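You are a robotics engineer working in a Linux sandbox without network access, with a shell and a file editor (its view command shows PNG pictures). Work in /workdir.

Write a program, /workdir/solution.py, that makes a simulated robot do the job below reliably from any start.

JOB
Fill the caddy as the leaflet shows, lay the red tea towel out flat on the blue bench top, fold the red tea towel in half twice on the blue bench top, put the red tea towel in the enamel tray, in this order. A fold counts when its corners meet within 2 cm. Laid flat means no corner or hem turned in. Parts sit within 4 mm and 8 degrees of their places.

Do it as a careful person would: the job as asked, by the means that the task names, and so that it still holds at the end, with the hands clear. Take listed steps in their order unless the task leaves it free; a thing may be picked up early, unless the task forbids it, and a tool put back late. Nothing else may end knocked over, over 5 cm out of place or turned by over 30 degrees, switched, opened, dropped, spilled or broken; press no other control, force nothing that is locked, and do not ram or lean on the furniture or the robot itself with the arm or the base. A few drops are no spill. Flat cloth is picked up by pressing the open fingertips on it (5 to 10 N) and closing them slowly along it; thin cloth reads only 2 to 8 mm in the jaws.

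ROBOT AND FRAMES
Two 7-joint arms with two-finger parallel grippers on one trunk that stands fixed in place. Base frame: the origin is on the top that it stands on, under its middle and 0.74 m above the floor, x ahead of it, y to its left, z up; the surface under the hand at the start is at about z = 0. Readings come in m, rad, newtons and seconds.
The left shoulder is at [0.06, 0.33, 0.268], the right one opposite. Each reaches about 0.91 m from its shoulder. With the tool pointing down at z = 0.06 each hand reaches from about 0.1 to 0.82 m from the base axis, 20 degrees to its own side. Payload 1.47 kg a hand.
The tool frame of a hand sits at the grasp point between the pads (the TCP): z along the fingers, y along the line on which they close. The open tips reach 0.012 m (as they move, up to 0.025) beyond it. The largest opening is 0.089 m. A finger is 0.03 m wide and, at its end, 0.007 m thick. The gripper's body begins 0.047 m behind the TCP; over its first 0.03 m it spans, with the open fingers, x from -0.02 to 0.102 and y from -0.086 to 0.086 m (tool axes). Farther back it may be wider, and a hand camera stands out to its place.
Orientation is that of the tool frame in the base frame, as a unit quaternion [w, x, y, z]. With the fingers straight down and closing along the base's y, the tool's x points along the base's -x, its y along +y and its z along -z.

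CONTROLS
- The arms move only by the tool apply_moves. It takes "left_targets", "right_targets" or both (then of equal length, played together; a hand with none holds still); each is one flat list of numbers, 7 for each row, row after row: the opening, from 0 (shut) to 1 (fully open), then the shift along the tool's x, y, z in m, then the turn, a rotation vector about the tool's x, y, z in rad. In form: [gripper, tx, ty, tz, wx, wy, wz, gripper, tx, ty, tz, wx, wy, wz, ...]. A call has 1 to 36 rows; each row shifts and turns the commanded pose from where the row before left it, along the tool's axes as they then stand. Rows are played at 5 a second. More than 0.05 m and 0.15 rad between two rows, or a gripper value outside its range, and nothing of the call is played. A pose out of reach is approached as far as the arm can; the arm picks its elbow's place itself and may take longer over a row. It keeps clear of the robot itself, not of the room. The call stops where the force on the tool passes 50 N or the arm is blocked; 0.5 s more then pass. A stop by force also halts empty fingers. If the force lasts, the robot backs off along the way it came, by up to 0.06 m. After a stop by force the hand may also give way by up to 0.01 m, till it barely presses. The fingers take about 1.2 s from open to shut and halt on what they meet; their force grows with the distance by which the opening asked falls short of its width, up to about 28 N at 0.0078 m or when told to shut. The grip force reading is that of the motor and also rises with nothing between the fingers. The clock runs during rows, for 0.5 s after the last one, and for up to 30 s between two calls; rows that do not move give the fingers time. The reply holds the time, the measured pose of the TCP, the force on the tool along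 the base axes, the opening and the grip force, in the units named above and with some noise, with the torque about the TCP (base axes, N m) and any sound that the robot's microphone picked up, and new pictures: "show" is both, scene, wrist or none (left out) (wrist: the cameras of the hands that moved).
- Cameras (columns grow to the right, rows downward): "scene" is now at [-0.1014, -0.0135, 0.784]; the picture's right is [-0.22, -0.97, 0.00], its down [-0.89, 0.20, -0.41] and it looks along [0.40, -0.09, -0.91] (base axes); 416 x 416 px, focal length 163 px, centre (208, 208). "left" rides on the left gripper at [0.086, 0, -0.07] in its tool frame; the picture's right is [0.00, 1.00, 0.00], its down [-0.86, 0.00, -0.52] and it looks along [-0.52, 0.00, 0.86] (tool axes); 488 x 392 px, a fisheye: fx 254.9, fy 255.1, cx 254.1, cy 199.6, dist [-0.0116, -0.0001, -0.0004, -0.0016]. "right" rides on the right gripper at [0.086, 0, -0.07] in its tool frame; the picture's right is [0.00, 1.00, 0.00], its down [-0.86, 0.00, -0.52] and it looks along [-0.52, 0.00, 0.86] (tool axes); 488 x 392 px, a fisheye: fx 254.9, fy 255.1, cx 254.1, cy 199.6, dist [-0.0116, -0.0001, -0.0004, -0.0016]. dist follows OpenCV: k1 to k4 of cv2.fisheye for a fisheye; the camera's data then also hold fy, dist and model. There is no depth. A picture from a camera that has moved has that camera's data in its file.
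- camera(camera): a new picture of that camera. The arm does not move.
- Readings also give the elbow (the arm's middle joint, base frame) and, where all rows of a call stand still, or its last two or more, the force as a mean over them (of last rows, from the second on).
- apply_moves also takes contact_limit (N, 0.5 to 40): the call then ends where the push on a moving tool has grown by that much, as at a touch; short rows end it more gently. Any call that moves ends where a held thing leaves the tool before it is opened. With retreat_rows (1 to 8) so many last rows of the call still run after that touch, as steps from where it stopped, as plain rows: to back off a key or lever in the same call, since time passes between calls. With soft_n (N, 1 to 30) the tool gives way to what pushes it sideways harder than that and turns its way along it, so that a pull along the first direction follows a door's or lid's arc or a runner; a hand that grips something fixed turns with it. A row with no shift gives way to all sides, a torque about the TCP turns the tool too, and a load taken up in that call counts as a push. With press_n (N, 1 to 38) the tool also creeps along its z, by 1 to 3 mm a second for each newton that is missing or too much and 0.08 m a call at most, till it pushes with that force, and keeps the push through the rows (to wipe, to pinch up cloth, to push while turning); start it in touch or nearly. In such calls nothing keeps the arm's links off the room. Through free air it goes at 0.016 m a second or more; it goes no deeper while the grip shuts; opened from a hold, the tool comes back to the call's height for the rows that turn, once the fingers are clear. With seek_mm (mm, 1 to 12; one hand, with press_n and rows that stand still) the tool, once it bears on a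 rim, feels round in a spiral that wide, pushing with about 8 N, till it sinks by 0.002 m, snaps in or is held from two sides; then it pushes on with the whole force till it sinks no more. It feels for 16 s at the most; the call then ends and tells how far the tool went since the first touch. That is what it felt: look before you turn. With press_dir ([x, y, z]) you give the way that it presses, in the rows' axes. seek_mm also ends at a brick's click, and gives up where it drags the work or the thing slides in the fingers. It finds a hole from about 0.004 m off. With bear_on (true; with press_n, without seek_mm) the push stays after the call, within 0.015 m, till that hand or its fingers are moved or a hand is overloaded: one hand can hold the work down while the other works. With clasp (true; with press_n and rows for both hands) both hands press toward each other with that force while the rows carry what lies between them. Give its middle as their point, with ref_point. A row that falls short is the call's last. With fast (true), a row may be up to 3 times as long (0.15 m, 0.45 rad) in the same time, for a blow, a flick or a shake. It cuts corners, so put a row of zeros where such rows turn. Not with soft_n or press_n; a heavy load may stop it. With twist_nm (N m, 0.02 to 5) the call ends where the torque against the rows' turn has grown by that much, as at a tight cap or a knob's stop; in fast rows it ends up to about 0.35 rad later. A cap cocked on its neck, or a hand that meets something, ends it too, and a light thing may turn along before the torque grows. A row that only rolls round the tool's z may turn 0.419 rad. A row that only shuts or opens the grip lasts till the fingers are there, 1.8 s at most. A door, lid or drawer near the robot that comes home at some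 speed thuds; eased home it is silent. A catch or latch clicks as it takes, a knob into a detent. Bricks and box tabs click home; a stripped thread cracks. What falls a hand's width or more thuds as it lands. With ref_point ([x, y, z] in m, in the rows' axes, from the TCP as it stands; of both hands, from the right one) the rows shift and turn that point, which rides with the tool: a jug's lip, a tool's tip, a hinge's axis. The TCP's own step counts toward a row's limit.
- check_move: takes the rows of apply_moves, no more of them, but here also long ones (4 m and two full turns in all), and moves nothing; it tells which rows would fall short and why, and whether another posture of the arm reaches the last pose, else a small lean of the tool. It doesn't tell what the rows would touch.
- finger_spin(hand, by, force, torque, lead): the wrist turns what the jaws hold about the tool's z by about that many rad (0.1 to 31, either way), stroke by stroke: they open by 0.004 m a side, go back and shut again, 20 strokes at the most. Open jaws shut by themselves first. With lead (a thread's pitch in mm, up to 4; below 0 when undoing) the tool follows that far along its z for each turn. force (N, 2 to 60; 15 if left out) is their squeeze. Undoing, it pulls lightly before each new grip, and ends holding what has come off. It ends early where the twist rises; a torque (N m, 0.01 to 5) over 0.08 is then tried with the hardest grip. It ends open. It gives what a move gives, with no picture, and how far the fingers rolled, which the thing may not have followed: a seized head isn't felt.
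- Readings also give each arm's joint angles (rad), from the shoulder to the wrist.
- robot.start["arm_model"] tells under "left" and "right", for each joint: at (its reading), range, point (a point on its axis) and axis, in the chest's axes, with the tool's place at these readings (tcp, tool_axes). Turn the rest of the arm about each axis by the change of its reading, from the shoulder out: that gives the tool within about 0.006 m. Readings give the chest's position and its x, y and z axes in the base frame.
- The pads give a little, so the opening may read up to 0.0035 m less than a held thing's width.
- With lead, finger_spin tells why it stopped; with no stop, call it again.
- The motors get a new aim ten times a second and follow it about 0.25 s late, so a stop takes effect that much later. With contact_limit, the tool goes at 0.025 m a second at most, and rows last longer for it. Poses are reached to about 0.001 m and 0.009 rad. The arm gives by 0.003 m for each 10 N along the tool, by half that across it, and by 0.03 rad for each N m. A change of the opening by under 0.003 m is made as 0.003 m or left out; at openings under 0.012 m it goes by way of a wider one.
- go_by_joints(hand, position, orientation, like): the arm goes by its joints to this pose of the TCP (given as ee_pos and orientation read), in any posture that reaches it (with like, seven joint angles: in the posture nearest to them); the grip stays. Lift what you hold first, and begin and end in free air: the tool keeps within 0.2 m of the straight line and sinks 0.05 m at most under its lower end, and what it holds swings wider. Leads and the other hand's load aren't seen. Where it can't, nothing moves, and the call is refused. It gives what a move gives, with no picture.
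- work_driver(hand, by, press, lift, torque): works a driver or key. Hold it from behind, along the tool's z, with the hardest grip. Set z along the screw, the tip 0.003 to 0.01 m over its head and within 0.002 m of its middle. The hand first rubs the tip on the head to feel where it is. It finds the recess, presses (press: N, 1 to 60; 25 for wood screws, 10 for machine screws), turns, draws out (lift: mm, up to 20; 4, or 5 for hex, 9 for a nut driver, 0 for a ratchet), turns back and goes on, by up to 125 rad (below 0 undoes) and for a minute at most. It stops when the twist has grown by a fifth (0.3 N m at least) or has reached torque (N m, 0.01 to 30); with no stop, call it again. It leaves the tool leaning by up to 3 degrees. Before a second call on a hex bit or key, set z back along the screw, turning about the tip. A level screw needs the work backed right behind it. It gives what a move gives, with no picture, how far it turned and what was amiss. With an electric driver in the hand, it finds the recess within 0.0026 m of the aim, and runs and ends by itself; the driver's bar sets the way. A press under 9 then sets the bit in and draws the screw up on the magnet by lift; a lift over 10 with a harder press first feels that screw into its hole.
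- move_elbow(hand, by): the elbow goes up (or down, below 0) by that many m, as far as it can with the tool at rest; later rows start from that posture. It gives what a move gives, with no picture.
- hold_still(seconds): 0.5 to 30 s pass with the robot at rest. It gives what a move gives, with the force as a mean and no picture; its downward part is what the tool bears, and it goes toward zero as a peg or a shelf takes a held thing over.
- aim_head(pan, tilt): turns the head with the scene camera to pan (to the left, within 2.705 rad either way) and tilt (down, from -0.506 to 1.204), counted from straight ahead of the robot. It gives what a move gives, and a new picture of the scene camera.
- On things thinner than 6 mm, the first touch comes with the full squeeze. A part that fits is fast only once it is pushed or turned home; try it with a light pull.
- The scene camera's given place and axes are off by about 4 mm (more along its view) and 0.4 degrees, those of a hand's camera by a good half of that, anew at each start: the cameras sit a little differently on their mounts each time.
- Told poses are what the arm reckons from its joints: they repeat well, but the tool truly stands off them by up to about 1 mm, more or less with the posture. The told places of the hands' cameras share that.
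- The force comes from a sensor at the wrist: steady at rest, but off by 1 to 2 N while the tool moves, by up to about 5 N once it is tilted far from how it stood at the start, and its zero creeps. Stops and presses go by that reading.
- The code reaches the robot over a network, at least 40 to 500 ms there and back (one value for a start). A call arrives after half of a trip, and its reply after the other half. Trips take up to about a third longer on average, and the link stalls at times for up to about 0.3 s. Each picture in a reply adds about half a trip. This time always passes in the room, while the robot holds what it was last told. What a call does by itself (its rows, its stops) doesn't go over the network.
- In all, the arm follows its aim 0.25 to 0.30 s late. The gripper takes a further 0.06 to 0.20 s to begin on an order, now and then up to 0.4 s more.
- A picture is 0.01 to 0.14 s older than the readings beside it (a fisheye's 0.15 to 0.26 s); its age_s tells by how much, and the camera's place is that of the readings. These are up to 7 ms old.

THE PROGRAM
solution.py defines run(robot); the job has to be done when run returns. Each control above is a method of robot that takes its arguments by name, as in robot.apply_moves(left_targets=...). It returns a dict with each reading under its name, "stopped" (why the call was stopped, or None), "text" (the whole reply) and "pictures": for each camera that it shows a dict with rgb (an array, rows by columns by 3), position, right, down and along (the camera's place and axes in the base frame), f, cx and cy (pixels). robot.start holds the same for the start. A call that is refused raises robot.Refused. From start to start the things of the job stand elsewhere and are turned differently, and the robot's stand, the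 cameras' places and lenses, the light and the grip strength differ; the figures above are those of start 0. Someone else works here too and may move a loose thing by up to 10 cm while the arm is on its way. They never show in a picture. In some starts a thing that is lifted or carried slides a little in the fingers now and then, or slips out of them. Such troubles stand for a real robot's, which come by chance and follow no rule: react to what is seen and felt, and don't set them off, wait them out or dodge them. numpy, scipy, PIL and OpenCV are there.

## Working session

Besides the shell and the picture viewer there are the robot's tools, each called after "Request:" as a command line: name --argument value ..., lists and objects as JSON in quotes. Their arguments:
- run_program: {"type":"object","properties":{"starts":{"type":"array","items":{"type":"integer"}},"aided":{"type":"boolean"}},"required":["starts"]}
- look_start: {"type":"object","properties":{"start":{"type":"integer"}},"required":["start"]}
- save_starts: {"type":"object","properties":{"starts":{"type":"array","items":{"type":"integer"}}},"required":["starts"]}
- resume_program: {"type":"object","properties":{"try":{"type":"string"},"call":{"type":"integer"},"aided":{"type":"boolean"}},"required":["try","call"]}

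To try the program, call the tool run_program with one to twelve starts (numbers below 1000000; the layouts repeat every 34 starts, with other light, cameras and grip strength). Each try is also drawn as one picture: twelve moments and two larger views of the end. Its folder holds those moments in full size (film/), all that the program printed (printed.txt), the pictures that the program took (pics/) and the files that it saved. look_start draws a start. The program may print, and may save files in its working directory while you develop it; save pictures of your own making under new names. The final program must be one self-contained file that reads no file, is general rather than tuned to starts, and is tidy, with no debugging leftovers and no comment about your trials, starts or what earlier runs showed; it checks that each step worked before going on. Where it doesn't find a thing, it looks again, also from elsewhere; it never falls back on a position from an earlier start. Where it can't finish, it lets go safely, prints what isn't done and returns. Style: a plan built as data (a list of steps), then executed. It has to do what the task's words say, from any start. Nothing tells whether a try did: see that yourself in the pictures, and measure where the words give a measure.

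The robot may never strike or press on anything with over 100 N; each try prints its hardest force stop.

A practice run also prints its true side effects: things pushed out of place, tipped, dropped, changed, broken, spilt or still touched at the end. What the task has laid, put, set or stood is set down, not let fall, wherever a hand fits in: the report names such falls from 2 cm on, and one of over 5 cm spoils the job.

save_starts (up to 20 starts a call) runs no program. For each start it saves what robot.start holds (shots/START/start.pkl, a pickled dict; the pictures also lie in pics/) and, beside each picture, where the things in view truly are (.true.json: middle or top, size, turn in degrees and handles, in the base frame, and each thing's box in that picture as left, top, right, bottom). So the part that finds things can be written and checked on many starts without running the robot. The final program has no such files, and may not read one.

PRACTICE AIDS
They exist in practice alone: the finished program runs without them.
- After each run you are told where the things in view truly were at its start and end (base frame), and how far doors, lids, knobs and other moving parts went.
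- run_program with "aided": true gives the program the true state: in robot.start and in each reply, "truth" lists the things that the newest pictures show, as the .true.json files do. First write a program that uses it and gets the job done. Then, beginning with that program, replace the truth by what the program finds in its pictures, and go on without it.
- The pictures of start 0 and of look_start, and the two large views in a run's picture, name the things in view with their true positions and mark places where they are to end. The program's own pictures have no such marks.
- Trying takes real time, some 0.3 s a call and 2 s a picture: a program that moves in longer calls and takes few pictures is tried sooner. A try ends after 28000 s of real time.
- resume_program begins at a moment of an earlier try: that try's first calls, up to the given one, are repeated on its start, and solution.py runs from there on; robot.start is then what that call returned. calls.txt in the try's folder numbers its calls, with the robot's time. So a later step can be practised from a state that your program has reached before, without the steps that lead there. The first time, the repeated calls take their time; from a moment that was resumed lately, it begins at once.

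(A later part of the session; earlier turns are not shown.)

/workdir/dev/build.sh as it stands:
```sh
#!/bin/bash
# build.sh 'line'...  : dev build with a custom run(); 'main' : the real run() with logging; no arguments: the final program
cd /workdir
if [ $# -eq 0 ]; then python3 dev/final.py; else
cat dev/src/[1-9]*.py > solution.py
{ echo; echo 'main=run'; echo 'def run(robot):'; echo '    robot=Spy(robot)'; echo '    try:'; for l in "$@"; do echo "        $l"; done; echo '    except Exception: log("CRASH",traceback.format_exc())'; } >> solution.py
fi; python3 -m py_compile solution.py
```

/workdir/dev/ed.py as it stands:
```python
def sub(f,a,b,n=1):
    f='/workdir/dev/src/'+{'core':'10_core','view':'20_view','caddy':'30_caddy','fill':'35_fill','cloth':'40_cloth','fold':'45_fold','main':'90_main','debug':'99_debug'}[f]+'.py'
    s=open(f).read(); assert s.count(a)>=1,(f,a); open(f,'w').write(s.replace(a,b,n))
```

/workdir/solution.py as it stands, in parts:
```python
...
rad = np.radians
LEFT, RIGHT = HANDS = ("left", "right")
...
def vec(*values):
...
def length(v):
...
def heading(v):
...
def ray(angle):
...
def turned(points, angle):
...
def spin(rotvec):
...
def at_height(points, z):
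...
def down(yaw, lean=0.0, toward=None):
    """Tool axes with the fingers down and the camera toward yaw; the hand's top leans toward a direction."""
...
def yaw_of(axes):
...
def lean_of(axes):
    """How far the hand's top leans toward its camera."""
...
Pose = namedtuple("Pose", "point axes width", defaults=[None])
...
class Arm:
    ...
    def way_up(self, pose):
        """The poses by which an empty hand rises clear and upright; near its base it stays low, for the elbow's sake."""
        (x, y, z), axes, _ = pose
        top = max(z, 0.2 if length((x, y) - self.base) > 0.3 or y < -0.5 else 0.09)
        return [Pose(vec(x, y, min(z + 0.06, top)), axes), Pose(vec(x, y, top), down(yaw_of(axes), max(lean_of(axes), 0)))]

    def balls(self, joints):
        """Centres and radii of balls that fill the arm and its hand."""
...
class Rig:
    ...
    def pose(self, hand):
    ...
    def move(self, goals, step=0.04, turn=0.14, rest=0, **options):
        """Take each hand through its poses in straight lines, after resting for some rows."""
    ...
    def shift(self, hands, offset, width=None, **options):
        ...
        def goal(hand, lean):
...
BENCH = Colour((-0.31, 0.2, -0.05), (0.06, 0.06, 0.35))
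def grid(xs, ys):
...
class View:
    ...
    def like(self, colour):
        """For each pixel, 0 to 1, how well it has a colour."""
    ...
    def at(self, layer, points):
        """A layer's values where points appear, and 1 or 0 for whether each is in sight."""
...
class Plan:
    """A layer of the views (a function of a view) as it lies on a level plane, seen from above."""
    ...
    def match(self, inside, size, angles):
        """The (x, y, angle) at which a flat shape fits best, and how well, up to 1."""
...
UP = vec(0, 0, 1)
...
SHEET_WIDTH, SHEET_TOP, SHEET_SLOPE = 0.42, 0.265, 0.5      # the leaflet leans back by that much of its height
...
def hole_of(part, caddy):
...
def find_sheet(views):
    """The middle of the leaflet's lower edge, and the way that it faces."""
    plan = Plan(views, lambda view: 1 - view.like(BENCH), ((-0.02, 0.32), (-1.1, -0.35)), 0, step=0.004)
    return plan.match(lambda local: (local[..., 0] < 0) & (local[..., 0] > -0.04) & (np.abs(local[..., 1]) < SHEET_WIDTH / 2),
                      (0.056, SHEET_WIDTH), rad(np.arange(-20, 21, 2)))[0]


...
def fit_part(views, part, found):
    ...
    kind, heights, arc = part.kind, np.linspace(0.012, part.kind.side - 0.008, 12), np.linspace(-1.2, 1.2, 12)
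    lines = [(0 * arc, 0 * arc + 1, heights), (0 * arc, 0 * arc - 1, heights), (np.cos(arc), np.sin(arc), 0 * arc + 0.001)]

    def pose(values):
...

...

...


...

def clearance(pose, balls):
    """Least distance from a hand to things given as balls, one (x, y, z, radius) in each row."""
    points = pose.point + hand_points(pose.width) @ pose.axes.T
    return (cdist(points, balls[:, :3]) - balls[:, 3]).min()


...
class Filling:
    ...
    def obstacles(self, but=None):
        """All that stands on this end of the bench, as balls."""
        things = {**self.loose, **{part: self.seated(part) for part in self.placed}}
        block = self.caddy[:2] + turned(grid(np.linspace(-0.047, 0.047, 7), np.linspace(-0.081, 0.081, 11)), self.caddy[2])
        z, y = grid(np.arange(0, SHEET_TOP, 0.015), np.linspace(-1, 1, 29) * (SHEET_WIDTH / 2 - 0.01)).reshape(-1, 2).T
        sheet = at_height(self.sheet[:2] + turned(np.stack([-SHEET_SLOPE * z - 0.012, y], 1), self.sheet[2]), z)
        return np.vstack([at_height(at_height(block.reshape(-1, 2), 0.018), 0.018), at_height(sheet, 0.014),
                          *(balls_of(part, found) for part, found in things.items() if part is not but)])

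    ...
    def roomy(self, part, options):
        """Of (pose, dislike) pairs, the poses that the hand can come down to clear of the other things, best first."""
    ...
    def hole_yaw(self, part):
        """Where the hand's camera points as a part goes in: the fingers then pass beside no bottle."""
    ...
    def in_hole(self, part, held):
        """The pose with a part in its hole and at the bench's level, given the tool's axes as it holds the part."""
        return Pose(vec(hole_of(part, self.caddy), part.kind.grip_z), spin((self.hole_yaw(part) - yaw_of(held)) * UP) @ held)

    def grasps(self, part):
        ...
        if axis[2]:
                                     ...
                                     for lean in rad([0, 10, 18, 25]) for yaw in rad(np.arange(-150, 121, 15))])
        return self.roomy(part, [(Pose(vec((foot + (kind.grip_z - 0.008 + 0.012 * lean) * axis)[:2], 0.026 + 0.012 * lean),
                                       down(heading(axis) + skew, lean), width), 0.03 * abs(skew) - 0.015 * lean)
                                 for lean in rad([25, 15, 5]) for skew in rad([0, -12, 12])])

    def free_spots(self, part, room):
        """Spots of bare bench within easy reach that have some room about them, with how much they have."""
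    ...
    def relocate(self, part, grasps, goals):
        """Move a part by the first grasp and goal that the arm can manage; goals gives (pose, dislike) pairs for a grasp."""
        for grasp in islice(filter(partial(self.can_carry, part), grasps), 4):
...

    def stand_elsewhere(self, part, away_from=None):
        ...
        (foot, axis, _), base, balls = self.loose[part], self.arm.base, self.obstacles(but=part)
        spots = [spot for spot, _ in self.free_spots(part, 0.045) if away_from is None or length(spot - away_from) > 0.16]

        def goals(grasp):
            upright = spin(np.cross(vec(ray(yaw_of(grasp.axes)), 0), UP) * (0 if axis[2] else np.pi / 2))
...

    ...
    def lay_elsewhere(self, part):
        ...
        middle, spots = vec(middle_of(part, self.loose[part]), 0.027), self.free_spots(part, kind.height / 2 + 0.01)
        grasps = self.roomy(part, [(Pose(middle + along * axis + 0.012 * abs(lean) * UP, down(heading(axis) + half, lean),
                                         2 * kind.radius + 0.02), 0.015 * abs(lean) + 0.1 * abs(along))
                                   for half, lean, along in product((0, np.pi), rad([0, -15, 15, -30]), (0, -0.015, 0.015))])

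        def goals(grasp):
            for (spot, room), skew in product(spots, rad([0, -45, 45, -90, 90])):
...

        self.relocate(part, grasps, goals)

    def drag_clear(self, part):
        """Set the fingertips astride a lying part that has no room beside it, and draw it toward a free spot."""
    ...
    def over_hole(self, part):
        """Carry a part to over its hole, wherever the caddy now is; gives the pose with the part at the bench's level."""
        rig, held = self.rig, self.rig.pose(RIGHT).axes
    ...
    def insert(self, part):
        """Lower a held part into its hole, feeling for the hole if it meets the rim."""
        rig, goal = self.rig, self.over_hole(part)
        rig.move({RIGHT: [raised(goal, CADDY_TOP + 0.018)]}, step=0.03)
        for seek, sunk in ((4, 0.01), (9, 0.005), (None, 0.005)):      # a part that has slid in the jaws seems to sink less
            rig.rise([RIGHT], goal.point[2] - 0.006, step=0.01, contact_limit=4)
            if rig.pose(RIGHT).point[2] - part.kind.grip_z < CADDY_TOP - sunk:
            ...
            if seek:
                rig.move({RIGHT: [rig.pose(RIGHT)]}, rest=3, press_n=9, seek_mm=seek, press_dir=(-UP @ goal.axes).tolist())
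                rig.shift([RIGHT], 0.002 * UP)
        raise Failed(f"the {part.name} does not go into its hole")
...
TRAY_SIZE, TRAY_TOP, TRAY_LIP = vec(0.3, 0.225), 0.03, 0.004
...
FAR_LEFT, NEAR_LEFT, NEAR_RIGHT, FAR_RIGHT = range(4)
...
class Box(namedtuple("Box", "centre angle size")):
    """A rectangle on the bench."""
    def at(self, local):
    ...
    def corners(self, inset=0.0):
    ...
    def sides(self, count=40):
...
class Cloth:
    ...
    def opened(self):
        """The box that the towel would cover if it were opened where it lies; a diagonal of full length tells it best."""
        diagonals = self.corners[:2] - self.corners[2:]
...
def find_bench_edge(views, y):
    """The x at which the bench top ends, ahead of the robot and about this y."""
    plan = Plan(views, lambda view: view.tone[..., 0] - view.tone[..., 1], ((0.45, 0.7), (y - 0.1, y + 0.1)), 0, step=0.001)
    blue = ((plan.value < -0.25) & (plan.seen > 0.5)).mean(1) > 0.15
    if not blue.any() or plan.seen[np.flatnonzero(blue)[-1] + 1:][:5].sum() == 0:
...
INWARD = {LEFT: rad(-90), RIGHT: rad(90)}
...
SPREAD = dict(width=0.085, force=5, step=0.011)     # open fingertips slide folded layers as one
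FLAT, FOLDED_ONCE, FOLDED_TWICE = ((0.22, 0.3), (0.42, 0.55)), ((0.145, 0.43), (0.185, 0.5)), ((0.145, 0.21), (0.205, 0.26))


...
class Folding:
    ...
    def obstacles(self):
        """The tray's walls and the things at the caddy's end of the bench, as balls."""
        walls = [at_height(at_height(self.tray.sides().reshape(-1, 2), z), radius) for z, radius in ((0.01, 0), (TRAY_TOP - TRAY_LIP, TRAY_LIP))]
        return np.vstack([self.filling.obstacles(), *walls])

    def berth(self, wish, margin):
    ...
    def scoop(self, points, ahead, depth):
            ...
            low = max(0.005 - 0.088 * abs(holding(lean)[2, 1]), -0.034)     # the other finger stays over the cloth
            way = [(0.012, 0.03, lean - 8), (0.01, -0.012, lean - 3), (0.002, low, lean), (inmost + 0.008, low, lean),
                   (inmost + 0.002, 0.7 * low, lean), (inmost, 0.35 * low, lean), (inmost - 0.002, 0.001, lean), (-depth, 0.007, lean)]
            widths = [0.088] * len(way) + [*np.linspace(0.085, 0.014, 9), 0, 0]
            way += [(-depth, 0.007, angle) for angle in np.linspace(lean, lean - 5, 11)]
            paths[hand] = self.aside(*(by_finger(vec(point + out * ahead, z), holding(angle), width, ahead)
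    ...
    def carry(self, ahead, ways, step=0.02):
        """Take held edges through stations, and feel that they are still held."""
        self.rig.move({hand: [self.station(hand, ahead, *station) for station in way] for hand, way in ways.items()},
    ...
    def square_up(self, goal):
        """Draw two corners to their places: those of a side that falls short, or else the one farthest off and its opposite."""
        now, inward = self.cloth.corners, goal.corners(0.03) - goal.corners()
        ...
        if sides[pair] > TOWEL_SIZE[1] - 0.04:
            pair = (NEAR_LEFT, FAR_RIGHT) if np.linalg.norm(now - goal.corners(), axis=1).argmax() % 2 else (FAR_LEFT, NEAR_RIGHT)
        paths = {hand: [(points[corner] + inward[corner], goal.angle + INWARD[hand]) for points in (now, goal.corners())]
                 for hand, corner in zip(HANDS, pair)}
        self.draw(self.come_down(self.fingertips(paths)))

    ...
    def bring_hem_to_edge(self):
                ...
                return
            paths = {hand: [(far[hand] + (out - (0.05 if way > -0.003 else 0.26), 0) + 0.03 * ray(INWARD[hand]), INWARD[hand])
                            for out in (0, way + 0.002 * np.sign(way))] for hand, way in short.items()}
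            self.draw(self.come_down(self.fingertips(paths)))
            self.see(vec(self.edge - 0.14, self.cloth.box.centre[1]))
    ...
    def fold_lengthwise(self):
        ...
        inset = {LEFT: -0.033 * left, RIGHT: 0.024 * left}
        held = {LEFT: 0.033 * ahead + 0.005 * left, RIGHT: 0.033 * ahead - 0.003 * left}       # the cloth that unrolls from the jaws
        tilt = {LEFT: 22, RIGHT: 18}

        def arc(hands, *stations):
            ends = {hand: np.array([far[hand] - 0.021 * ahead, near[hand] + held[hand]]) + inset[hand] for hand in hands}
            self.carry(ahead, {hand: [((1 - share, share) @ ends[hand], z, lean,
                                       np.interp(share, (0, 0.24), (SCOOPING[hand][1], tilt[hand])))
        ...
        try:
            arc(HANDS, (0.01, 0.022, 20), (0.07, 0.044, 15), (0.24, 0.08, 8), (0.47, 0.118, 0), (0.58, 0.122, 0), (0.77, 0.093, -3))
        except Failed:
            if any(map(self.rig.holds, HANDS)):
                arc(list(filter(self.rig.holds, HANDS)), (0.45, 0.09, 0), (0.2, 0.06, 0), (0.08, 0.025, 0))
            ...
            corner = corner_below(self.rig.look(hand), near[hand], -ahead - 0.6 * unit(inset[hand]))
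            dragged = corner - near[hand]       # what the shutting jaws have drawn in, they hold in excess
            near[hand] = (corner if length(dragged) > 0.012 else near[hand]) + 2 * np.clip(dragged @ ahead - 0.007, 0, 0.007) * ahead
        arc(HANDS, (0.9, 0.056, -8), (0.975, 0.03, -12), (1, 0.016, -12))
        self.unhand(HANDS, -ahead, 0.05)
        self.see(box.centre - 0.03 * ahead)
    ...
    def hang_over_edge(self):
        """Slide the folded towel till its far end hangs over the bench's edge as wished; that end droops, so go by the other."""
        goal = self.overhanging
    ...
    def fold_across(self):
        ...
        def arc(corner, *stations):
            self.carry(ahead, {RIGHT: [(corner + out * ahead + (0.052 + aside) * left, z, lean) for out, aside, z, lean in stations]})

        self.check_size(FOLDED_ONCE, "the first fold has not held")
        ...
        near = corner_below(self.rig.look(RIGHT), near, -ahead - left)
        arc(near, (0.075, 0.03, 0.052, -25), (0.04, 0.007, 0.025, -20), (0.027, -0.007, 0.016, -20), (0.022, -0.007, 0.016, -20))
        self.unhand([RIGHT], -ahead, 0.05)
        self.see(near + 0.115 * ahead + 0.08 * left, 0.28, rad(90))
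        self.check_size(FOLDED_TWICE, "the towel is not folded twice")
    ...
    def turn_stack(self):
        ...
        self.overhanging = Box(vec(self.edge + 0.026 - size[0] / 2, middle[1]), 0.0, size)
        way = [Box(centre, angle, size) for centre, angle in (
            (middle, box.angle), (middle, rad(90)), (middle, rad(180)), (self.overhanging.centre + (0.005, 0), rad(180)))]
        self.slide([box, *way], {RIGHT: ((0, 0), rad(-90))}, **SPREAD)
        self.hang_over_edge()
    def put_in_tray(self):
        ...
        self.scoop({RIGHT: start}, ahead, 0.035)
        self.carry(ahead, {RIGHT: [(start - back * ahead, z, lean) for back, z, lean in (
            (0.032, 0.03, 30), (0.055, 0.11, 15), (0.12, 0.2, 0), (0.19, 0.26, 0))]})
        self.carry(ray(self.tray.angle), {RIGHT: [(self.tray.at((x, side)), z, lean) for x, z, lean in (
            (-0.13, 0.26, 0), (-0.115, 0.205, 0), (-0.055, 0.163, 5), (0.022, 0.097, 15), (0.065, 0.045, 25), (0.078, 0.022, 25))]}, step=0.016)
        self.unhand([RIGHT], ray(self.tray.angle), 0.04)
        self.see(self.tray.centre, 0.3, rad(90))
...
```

```bash
cd /workdir/dev && python3 - <<'E'
from ed import sub
sub('core','''"""The poses by which an empty hand rises clear and upright; near its base it stays low, for the elbow's sake."""''','''"""The poses by which an empty hand rises clear and upright; near its base it stays low, for its elbow."""''')
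sub('core','''        return [Pose(vec(x, y, min(z + 0.06, top)), axes), Pose(vec(x, y, top), down(yaw_of(axes), max(lean_of(axes), 0)))]
''','''        upright = down(yaw_of(axes), max(lean_of(axes), 0))
        return [Pose(vec(x, y, min(z + 0.06, top)), axes), Pose(vec(x, y, top), upright)]
''')
sub('caddy','''    plan = Plan(views, lambda view: 1 - view.like(BENCH), ((-0.02, 0.32), (-1.1, -0.35)), 0, step=0.004)
    return plan.match(lambda local: (local[..., 0] < 0) & (local[..., 0] > -0.04) & (np.abs(local[..., 1]) < SHEET_WIDTH / 2),
                      (0.056, SHEET_WIDTH), rad(np.arange(-20, 21, 2)))[0]
''','''    def behind_edge(local):
        return (local[..., 0] < 0) & (local[..., 0] > -0.04) & (np.abs(local[..., 1]) < SHEET_WIDTH / 2)

    plan = Plan(views, lambda view: 1 - view.like(BENCH), ((-0.02, 0.32), (-1.1, -0.35)), 0, step=0.004)
    return plan.match(behind_edge, (0.056, SHEET_WIDTH), rad(np.arange(-20, 21, 2)))[0]
''')
sub('caddy','''    lines = [(0 * arc, 0 * arc + 1, heights), (0 * arc, 0 * arc - 1, heights), (np.cos(arc), np.sin(arc), 0 * arc + 0.001)]
''','''    zeros, ones = np.zeros(12), np.ones(12)
    lines = [(zeros, ones, heights), (zeros, -ones, heights), (np.cos(arc), np.sin(arc), 0.001 * ones)]
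''')
sub('fill','''        block = self.caddy[:2] + turned(grid(np.linspace(-0.047, 0.047, 7), np.linspace(-0.081, 0.081, 11)), self.caddy[2])
''','''        block = grid(np.linspace(-0.047, 0.047, 7), np.linspace(-0.081, 0.081, 11)).reshape(-1, 2)
        block = at_height(self.caddy[:2] + turned(block, self.caddy[2]), 0.018)
''')
sub('fill','''np.vstack([at_height(at_height(block.reshape(-1, 2), 0.018), 0.018), at_height(sheet, 0.014),''','''np.vstack([as_balls(block, 0.018), as_balls(sheet, 0.014),''')
sub('fill','''def clearance(pose, balls):
    """Least distance from a hand to things given as balls, one (x, y, z, radius) in each row."""
''','''def as_balls(centres, radius):
    """Balls as rows of (x, y, z, radius)."""
    return np.column_stack([centres, np.full(len(centres), radius)])


def clearance(pose, balls):
    """Least distance from a hand to things given as balls."""
''')
sub('fill','''        return Pose(vec(hole_of(part, self.caddy), part.kind.grip_z), spin((self.hole_yaw(part) - yaw_of(held)) * UP) @ held)
''','''        turn = spin((self.hole_yaw(part) - yaw_of(held)) * UP)
        return Pose(vec(hole_of(part, self.caddy), part.kind.grip_z), turn @ held)
''')
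sub('fill','''        return self.roomy(part, [(Pose(vec((foot + (kind.grip_z - 0.008 + 0.012 * lean) * axis)[:2], 0.026 + 0.012 * lean),
                                       down(heading(axis) + skew, lean), width), 0.03 * abs(skew) - 0.015 * lean)
''','''        point = vec((foot + (kind.grip_z - 0.008) * axis)[:2], 0.026)
        return self.roomy(part, [(Pose(point + 0.012 * lean * (axis + UP), down(heading(axis) + skew, lean), width),
                                  0.03 * abs(skew) - 0.015 * lean)
''')
sub('fill','''"""Move a part by the first grasp and goal that the arm can manage; goals gives (pose, dislike) pairs for a grasp."""''','''"""Move a part by the first grasp and goal that the arm can manage; goals(grasp) gives (pose, dislike) pairs."""''')
sub('fill','''        spots = [spot for spot, _ in self.free_spots(part, 0.045) if away_from is None or length(spot - away_from) > 0.16]
''','''        spots = [spot for spot, _ in self.free_spots(part, 0.045)
                 if away_from is None or length(spot - away_from) > 0.16]
''')
sub('fill','''        grasps = self.roomy(part, [(Pose(middle + along * axis + 0.012 * abs(lean) * UP, down(heading(axis) + half, lean),
                                         2 * kind.radius + 0.02), 0.015 * abs(lean) + 0.1 * abs(along))
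                                   for half, lean, along in product((0, np.pi), rad([0, -15, 15, -30]), (0, -0.015, 0.015))])

''','''
        def grasps():
            for half, lean, along in product((0, np.pi), rad([0, -15, 15, -30]), (0, -0.015, 0.015)):
                point, axes = middle + along * axis + 0.012 * abs(lean) * UP, down(heading(axis) + half, lean)
                yield Pose(point, axes, 2 * kind.radius + 0.02), 0.015 * abs(lean) + 0.1 * abs(along)

''')
sub('fill','''        self.relocate(part, grasps, goals)

    def drag_clear''','''        self.relocate(part, self.roomy(part, grasps()), goals)

    def drag_clear''')
sub('fill','''"""Carry a part to over its hole, wherever the caddy now is; gives the pose with the part at the bench's level."""''','''"""Carry a part to over its hole, wherever the caddy now is; gives the pose that it is to go down to."""''')
sub('fill','''        """Lower a held part into its hole, feeling for the hole if it meets the rim."""
''','''        """Lower a held part into its hole, feeling for the hole if it meets the rim.

        A part that has slid in the jaws seems to sink less, so less is asked of it once it has been pressed home.
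        """
''')
sub('fill','''(None, 0.005)):      # a part that has slid in the jaws seems to sink less''','''(None, 0.005)):''')
sub('fill','''                rig.move({RIGHT: [rig.pose(RIGHT)]}, rest=3, press_n=9, seek_mm=seek, press_dir=(-UP @ goal.axes).tolist())
''','''                rig.shift([RIGHT], 0, rest=3, press_n=9, seek_mm=seek, press_dir=(-UP @ goal.axes).tolist())
''')
sub('cloth','''"""The box that the towel would cover if it were opened where it lies; a diagonal of full length tells it best."""''','''"""The box that the towel would cover if opened where it lies; a diagonal of full length tells it best."""''')
sub('cloth','''    plan = Plan(views, lambda view: view.tone[..., 0] - view.tone[..., 1], ((0.45, 0.7), (y - 0.1, y + 0.1)), 0, step=0.001)
''','''    area = ((0.45, 0.7), (y - 0.1, y + 0.1))
    plan = Plan(views, lambda view: view.tone[..., 0] - view.tone[..., 1], area, 0, step=0.001)
''')
sub('fold','''FLAT, FOLDED_ONCE, FOLDED_TWICE = ((0.22, 0.3), (0.42, 0.55)), ((0.145, 0.43), (0.185, 0.5)), ((0.145, 0.21), (0.205, 0.26))
''','''
# The least and the most that the towel may cover in each state: (width, length).
FLAT = ((0.22, 0.3), (0.42, 0.55))
FOLDED_ONCE = ((0.145, 0.43), (0.185, 0.5))
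FOLDED_TWICE = ((0.145, 0.21), (0.205, 0.26))
''')
sub('fold','''        walls = [at_height(at_height(self.tray.sides().reshape(-1, 2), z), radius) for z, radius in ((0.01, 0), (TRAY_TOP - TRAY_LIP, TRAY_LIP))]
        return np.vstack([self.filling.obstacles(), *walls])
''','''        wall = self.tray.sides().reshape(-1, 2)
        return np.vstack([self.filling.obstacles(), as_balls(at_height(wall, 0.01), 0),
                          as_balls(at_height(wall, TRAY_TOP - TRAY_LIP), TRAY_LIP)])
''')
sub('fold','''            way = [(0.012, 0.03, lean - 8), (0.01, -0.012, lean - 3), (0.002, low, lean), (inmost + 0.008, low, lean),
                   (inmost + 0.002, 0.7 * low, lean), (inmost, 0.35 * low, lean), (inmost - 0.002, 0.001, lean), (-depth, 0.007, lean)]
''','''            way = [(0.012, 0.03, lean - 8), (0.01, -0.012, lean - 3), (0.002, low, lean), (inmost + 0.008, low, lean),
                   (inmost + 0.002, 0.7 * low, lean), (inmost, 0.35 * low, lean), (inmost - 0.002, 0.001, lean),
                   (-depth, 0.007, lean)]
''')
sub('fold','''"""Draw two corners to their places: those of a side that falls short, or else the one farthest off and its opposite."""''','''"""Draw two corners to their places: those of a short side, or else the one farthest off and its opposite."""''')
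sub('fold','''            pair = (NEAR_LEFT, FAR_RIGHT) if np.linalg.norm(now - goal.corners(), axis=1).argmax() % 2 else (FAR_LEFT, NEAR_RIGHT)
''','''            worst = np.linalg.norm(now - goal.corners(), axis=1).argmax()
            pair = (NEAR_LEFT, FAR_RIGHT) if worst in (NEAR_LEFT, FAR_RIGHT) else (FAR_LEFT, NEAR_RIGHT)
''')
sub('fold','''        paths = {hand: [(points[corner] + inward[corner], goal.angle + INWARD[hand]) for points in (now, goal.corners())]
                 for hand, corner in zip(HANDS, pair)}
''','''        paths = {hand: [(ends[corner] + inward[corner], goal.angle + INWARD[hand]) for ends in (now, goal.corners())]
                 for hand, corner in zip(HANDS, pair)}
''')
sub('fold','''            paths = {hand: [(far[hand] + (out - (0.05 if way > -0.003 else 0.26), 0) + 0.03 * ray(INWARD[hand]), INWARD[hand])
                            for out in (0, way + 0.002 * np.sign(way))] for hand, way in short.items()}
''','''            paths = {}
            for hand, way in short.items():
                start = far[hand] - (0.05 if way > -0.003 else 0.26, 0) + 0.03 * ray(INWARD[hand])
                paths[hand] = [(start + (out, 0), INWARD[hand]) for out in (0, way + 0.002 * np.sign(way))]
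''')
sub('fold','''        held = {LEFT: 0.033 * ahead + 0.005 * left, RIGHT: 0.033 * ahead - 0.003 * left}       # the cloth that unrolls from the jaws
''','''        unrolled = {LEFT: 0.033 * ahead + 0.005 * left, RIGHT: 0.033 * ahead - 0.003 * left}    # from the opening jaws
''')
sub('fold','''            ends = {hand: np.array([far[hand] - 0.021 * ahead, near[hand] + held[hand]]) + inset[hand] for hand in hands}
''','''            """Stations are (share of the way over, height, lean)."""
            ends = {hand: np.array([far[hand] - 0.021 * ahead, near[hand] + unrolled[hand]]) + inset[hand]
                    for hand in hands}
''')
sub('fold','''            arc(HANDS, (0.01, 0.022, 20), (0.07, 0.044, 15), (0.24, 0.08, 8), (0.47, 0.118, 0), (0.58, 0.122, 0), (0.77, 0.093, -3))
''','''            arc(HANDS, (0.01, 0.022, 20), (0.07, 0.044, 15), (0.24, 0.08, 8),
                (0.47, 0.118, 0), (0.58, 0.122, 0), (0.77, 0.093, -3))
''')
sub('fold','''            dragged = corner - near[hand]       # what the shutting jaws have drawn in, they hold in excess
            near[hand] = (corner if length(dragged) > 0.012 else near[hand]) + 2 * np.clip(dragged @ ahead - 0.007, 0, 0.007) * ahead
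''','''            dragged = corner - near[hand]
            excess = np.clip(dragged @ ahead - 0.007, 0, 0.007)     # cloth that the shutting jaws have drawn in
            near[hand] = (corner if length(dragged) > 0.012 else near[hand]) + 2 * excess * ahead
''')
sub('fold','''"""Slide the folded towel till its far end hangs over the bench's edge as wished; that end droops, so go by the other."""''','''"""Slide the folded towel till its far end hangs over the bench's edge; that end droops, so go by the other."""''')
sub('fold','''            self.carry(ahead, {RIGHT: [(corner + out * ahead + (0.052 + aside) * left, z, lean) for out, aside, z, lean in stations]})
''','''            """Stations are (ahead of the corner, to the left, height, lean)."""
            self.carry(ahead, {RIGHT: [(corner + out * ahead + (0.052 + aside) * left, z, lean)
                                       for out, aside, z, lean in stations]})
''')
sub('fold','''        arc(near, (0.075, 0.03, 0.052, -25), (0.04, 0.007, 0.025, -20), (0.027, -0.007, 0.016, -20), (0.022, -0.007, 0.016, -20))
''','''        arc(near, (0.075, 0.03, 0.052, -25), (0.04, 0.007, 0.025, -20),
            (0.027, -0.007, 0.016, -20), (0.022, -0.007, 0.016, -20))
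''')
sub('fold','''        way = [Box(centre, angle, size) for centre, angle in (
            (middle, box.angle), (middle, rad(90)), (middle, rad(180)), (self.overhanging.centre + (0.005, 0), rad(180)))]
''','''        way = [Box(middle, angle, size) for angle in (box.angle, rad(90), rad(180))]
        way.append(Box(self.overhanging.centre + (0.005, 0), rad(180), size))
''')
sub('fold','''        self.carry(ahead, {RIGHT: [(start - back * ahead, z, lean) for back, z, lean in (
            (0.032, 0.03, 30), (0.055, 0.11, 15), (0.12, 0.2, 0), (0.19, 0.26, 0))]})
        self.carry(ray(self.tray.angle), {RIGHT: [(self.tray.at((x, side)), z, lean) for x, z, lean in (
            (-0.13, 0.26, 0), (-0.115, 0.205, 0), (-0.055, 0.163, 5), (0.022, 0.097, 15), (0.065, 0.045, 25), (0.078, 0.022, 25))]}, step=0.016)
''','''        rising = [(0.032, 0.03, 30), (0.055, 0.11, 15), (0.12, 0.2, 0), (0.19, 0.26, 0)]
        self.carry(ahead, {RIGHT: [(start - back * ahead, z, lean) for back, z, lean in rising]})
        laying = [(-0.13, 0.26, 0), (-0.115, 0.205, 0), (-0.055, 0.163, 5),
                  (0.022, 0.097, 15), (0.065, 0.045, 25), (0.078, 0.022, 25)]
        self.carry(ray(self.tray.angle), {RIGHT: [(self.tray.at((x, side)), z, lean) for x, z, lean in laying]}, 0.016)
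''')
sub('fold','''        """Take held edges through stations, and feel that they are still held."""''','''        """Take held edges through stations of (point, height, lean, tilt), and feel that they are still held."""''')
E
cd .. && dev/build.sh && awk 'length>120 {print NR": "$0}' solution.py; cat dev/mock.py | head -60
```

```text
unused run
1602 lines; longest 120 ; over 120: 0
exec(open('/workdir/dev/lib.py').read())
import sys,traceback
class Refused(Exception): pass
class Mock:
    Refused=Refused
    def __init__(s,l):
        s.start=start_of(l); s.st=dict(s.start); s.arms={h:Arm(s.start,h) for h in HANDS}; s.low={}; s.balls=None; s.tag=''; s.margin={}; s.far={}
        for h in HANDS: s.set(h,np.array(s.st[h+'_joint angles']))
    def set(s,h,j):
        t,p,_=s.arms[h].links(j); x,y,z,w=Rotation.from_matrix(t.axes).as_quat()
        s.st.update({h+'_joint angles':j,h+'_ee_pos':t.point,h+'_orientation':[w,x,y,z]})
        k=(s.tag,h[0]); s.far[k]=max(s.far.get(k,0),float(length(p[5]-p[1])))
        lim=s.arms[h].limits; m=np.minimum(j-lim[:,0],lim[:,1]-j)
        if m.min()<0.0: s.margin[s.tag]=(h,int(m.argmin()),float(round(m.min(),2)))
        if s.balls is not None:
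            c=clearance(t._replace(width=s.st[h+'_gripper_width']),s.balls)
            if c<s.low.get(s.tag,(1,))[0]: s.low[s.tag]=(float(round(c,3)),h[0],t.point.round(2).tolist())
    def apply_moves(s,**kw):
        for h in HANDS:
            if h+'_targets' not in kw: continue
            rows=np.reshape(kw[h+'_targets'],(-1,7)); j=s.st[h+'_joint angles']; t=s.arms[h].links(j)[0]; p,R=t.point,t.axes
            assert np.linalg.norm(rows[:,1:4],axis=1).max()<=0.05 and np.linalg.norm(rows[:,4:],axis=1).max()<=0.15,rows
            for r in rows:
                p=p+R@r[1:4]; R=R@spin(r[4:]); j=s.arms[h].solve(j,Pose(p,R)); s.st[h+'_gripper_width']=max(r[0]*OPEN,0.002); s.st[h+'_finger_force']=20; s.set(h,j)
        return dict(s.st,stopped=None,text='')
    def move_elbow(s,hand,by): raise Failed('elbow')
    def go_by_joints(s,hand,position,orientation,like):
        s.set(hand,np.array(like)); return dict(s.st,stopped=None,text='')
def fake(box,cut=()):
    c=Cloth.__new__(Cloth); c.box=box; c.corners=box.corners(); c.whole=True; o=box.sides(100).reshape(-1,2)
    for k,n,d in cut:
        n=turned(n,box.angle); e=d-(box.corners()[k]-o)@n; o=o-np.maximum(e,0)[:,None]*n
    c.outline=c.raised_outline=o; return c
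Rig.look=lambda s,h:None
def peek(tag,d=None): return d
def error_tray(b): pass
for l in map(int,sys.argv[1:]) if sys.argv[1:] else range(34):
    t=TR[l]; m=Mock(l); rig=Rig(m); f=Filling(rig); k=t['sauce caddy']; lf=t['leaflet']
    f.caddy=vec(k['centre'][:2],rad(k['yaw']%180-90)); f.placed=list(LEAFLET); a=rad(lf['yaw']-90); f.sheet=vec(lf['centre'][:2]+0.0965*ray(a),a)
    tray=Box(vec(t['enamel tray']['centre'][:2]),0.,TRAY_SIZE); m.balls=np.vstack([f.obstacles(),at_height(at_height(tray.sides(),0.028),0.002).reshape(-1,4)])
    find_tray=lambda v:tray; find_bench_edge=lambda v,y:t['blue bench top']['top'][0]+0.358
    w=Folding(rig,f); c=np.array(t['red tea towel']['own_corners'])[:,:2]; b0=Box((c[1]+c[3])/2,heading(c[1]-c[3])-np.arctan2(.31,.45)-rad(90),TOWEL_SIZE)
    A=(0,vec(.363,.932),.112);B=(2,vec(-.58,-.815),.131); seq=[]
    def see(centre,height=0.38,yaw=0.):
        w.look(centre,height,yaw); n=len(seq); seq.append(0); g=Box(centre,0.,TOWEL_SIZE); m.tag='%s%d'%(step[:6],n)
        if step=='lay_flat': w.cloth=[lambda:fake(b0,[A,B]),lambda:fake(g,[A,B]),lambda:fake(g._replace(angle=.05)),lambda:fake(g._replace(centre=centre+(.009,.009))),lambda:fake(g._replace(angle=-.05)),lambda:fake(g)][n]()
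        elif step=='fold_lengthwise' and n==6: w.cloth=fake(g._replace(centre=centre+(.003,0)))
        elif step=='fold_lengthwise': w.cloth=fake(Box(centre-(.048,0),0.,STRIP_SIZE))
        elif step=='turn_strip': w.cloth=fake(Box(centre,0.,STRIP_SIZE[::-1]))
        else: w.cloth=fake(Box(centre,0.,vec(.235,.165)))
        if n==1: w.goal=centre
        return w.cloth
    w.see=see; globals().update(corner_below=lambda v,e,o:e, overlap=lambda *a:0.02, log=lambda *a: print("   ",*a) if str(a[0]).startswith("ASIDE") and "-v" in os.environ.get("V","") else None)
    try:
        for step in ('lay_flat','fold_lengthwise','turn_strip','fold_across','turn_stack','put_in_tray'): getattr(w,step)()
        res='ok'
    except Failed as e: res='FAIL %s at %s %s'%(e,m.tag,'>'.join([x.name for x in traceback.extract_tb(e.__traceback__)][1:-1]))
    far={k:round(v,3) for k,v in m.far.items() if v>0.636}
    if far: print(l,'stretch',far)
    if res!='ok' or m.margin or any(v[0]<-0.002 for v in m.low.values()): print(l,res,getattr(w,'goal',''),{k:v for k,v in m.low.items() if v[0]<-0.002},m.margin)
```

```bash
cd /workdir && OMP_NUM_THREADS=1 python3 dev/mock.py 0 7 22 && dev/build.sh 'main(robot)'
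```

```text
(no output)
```

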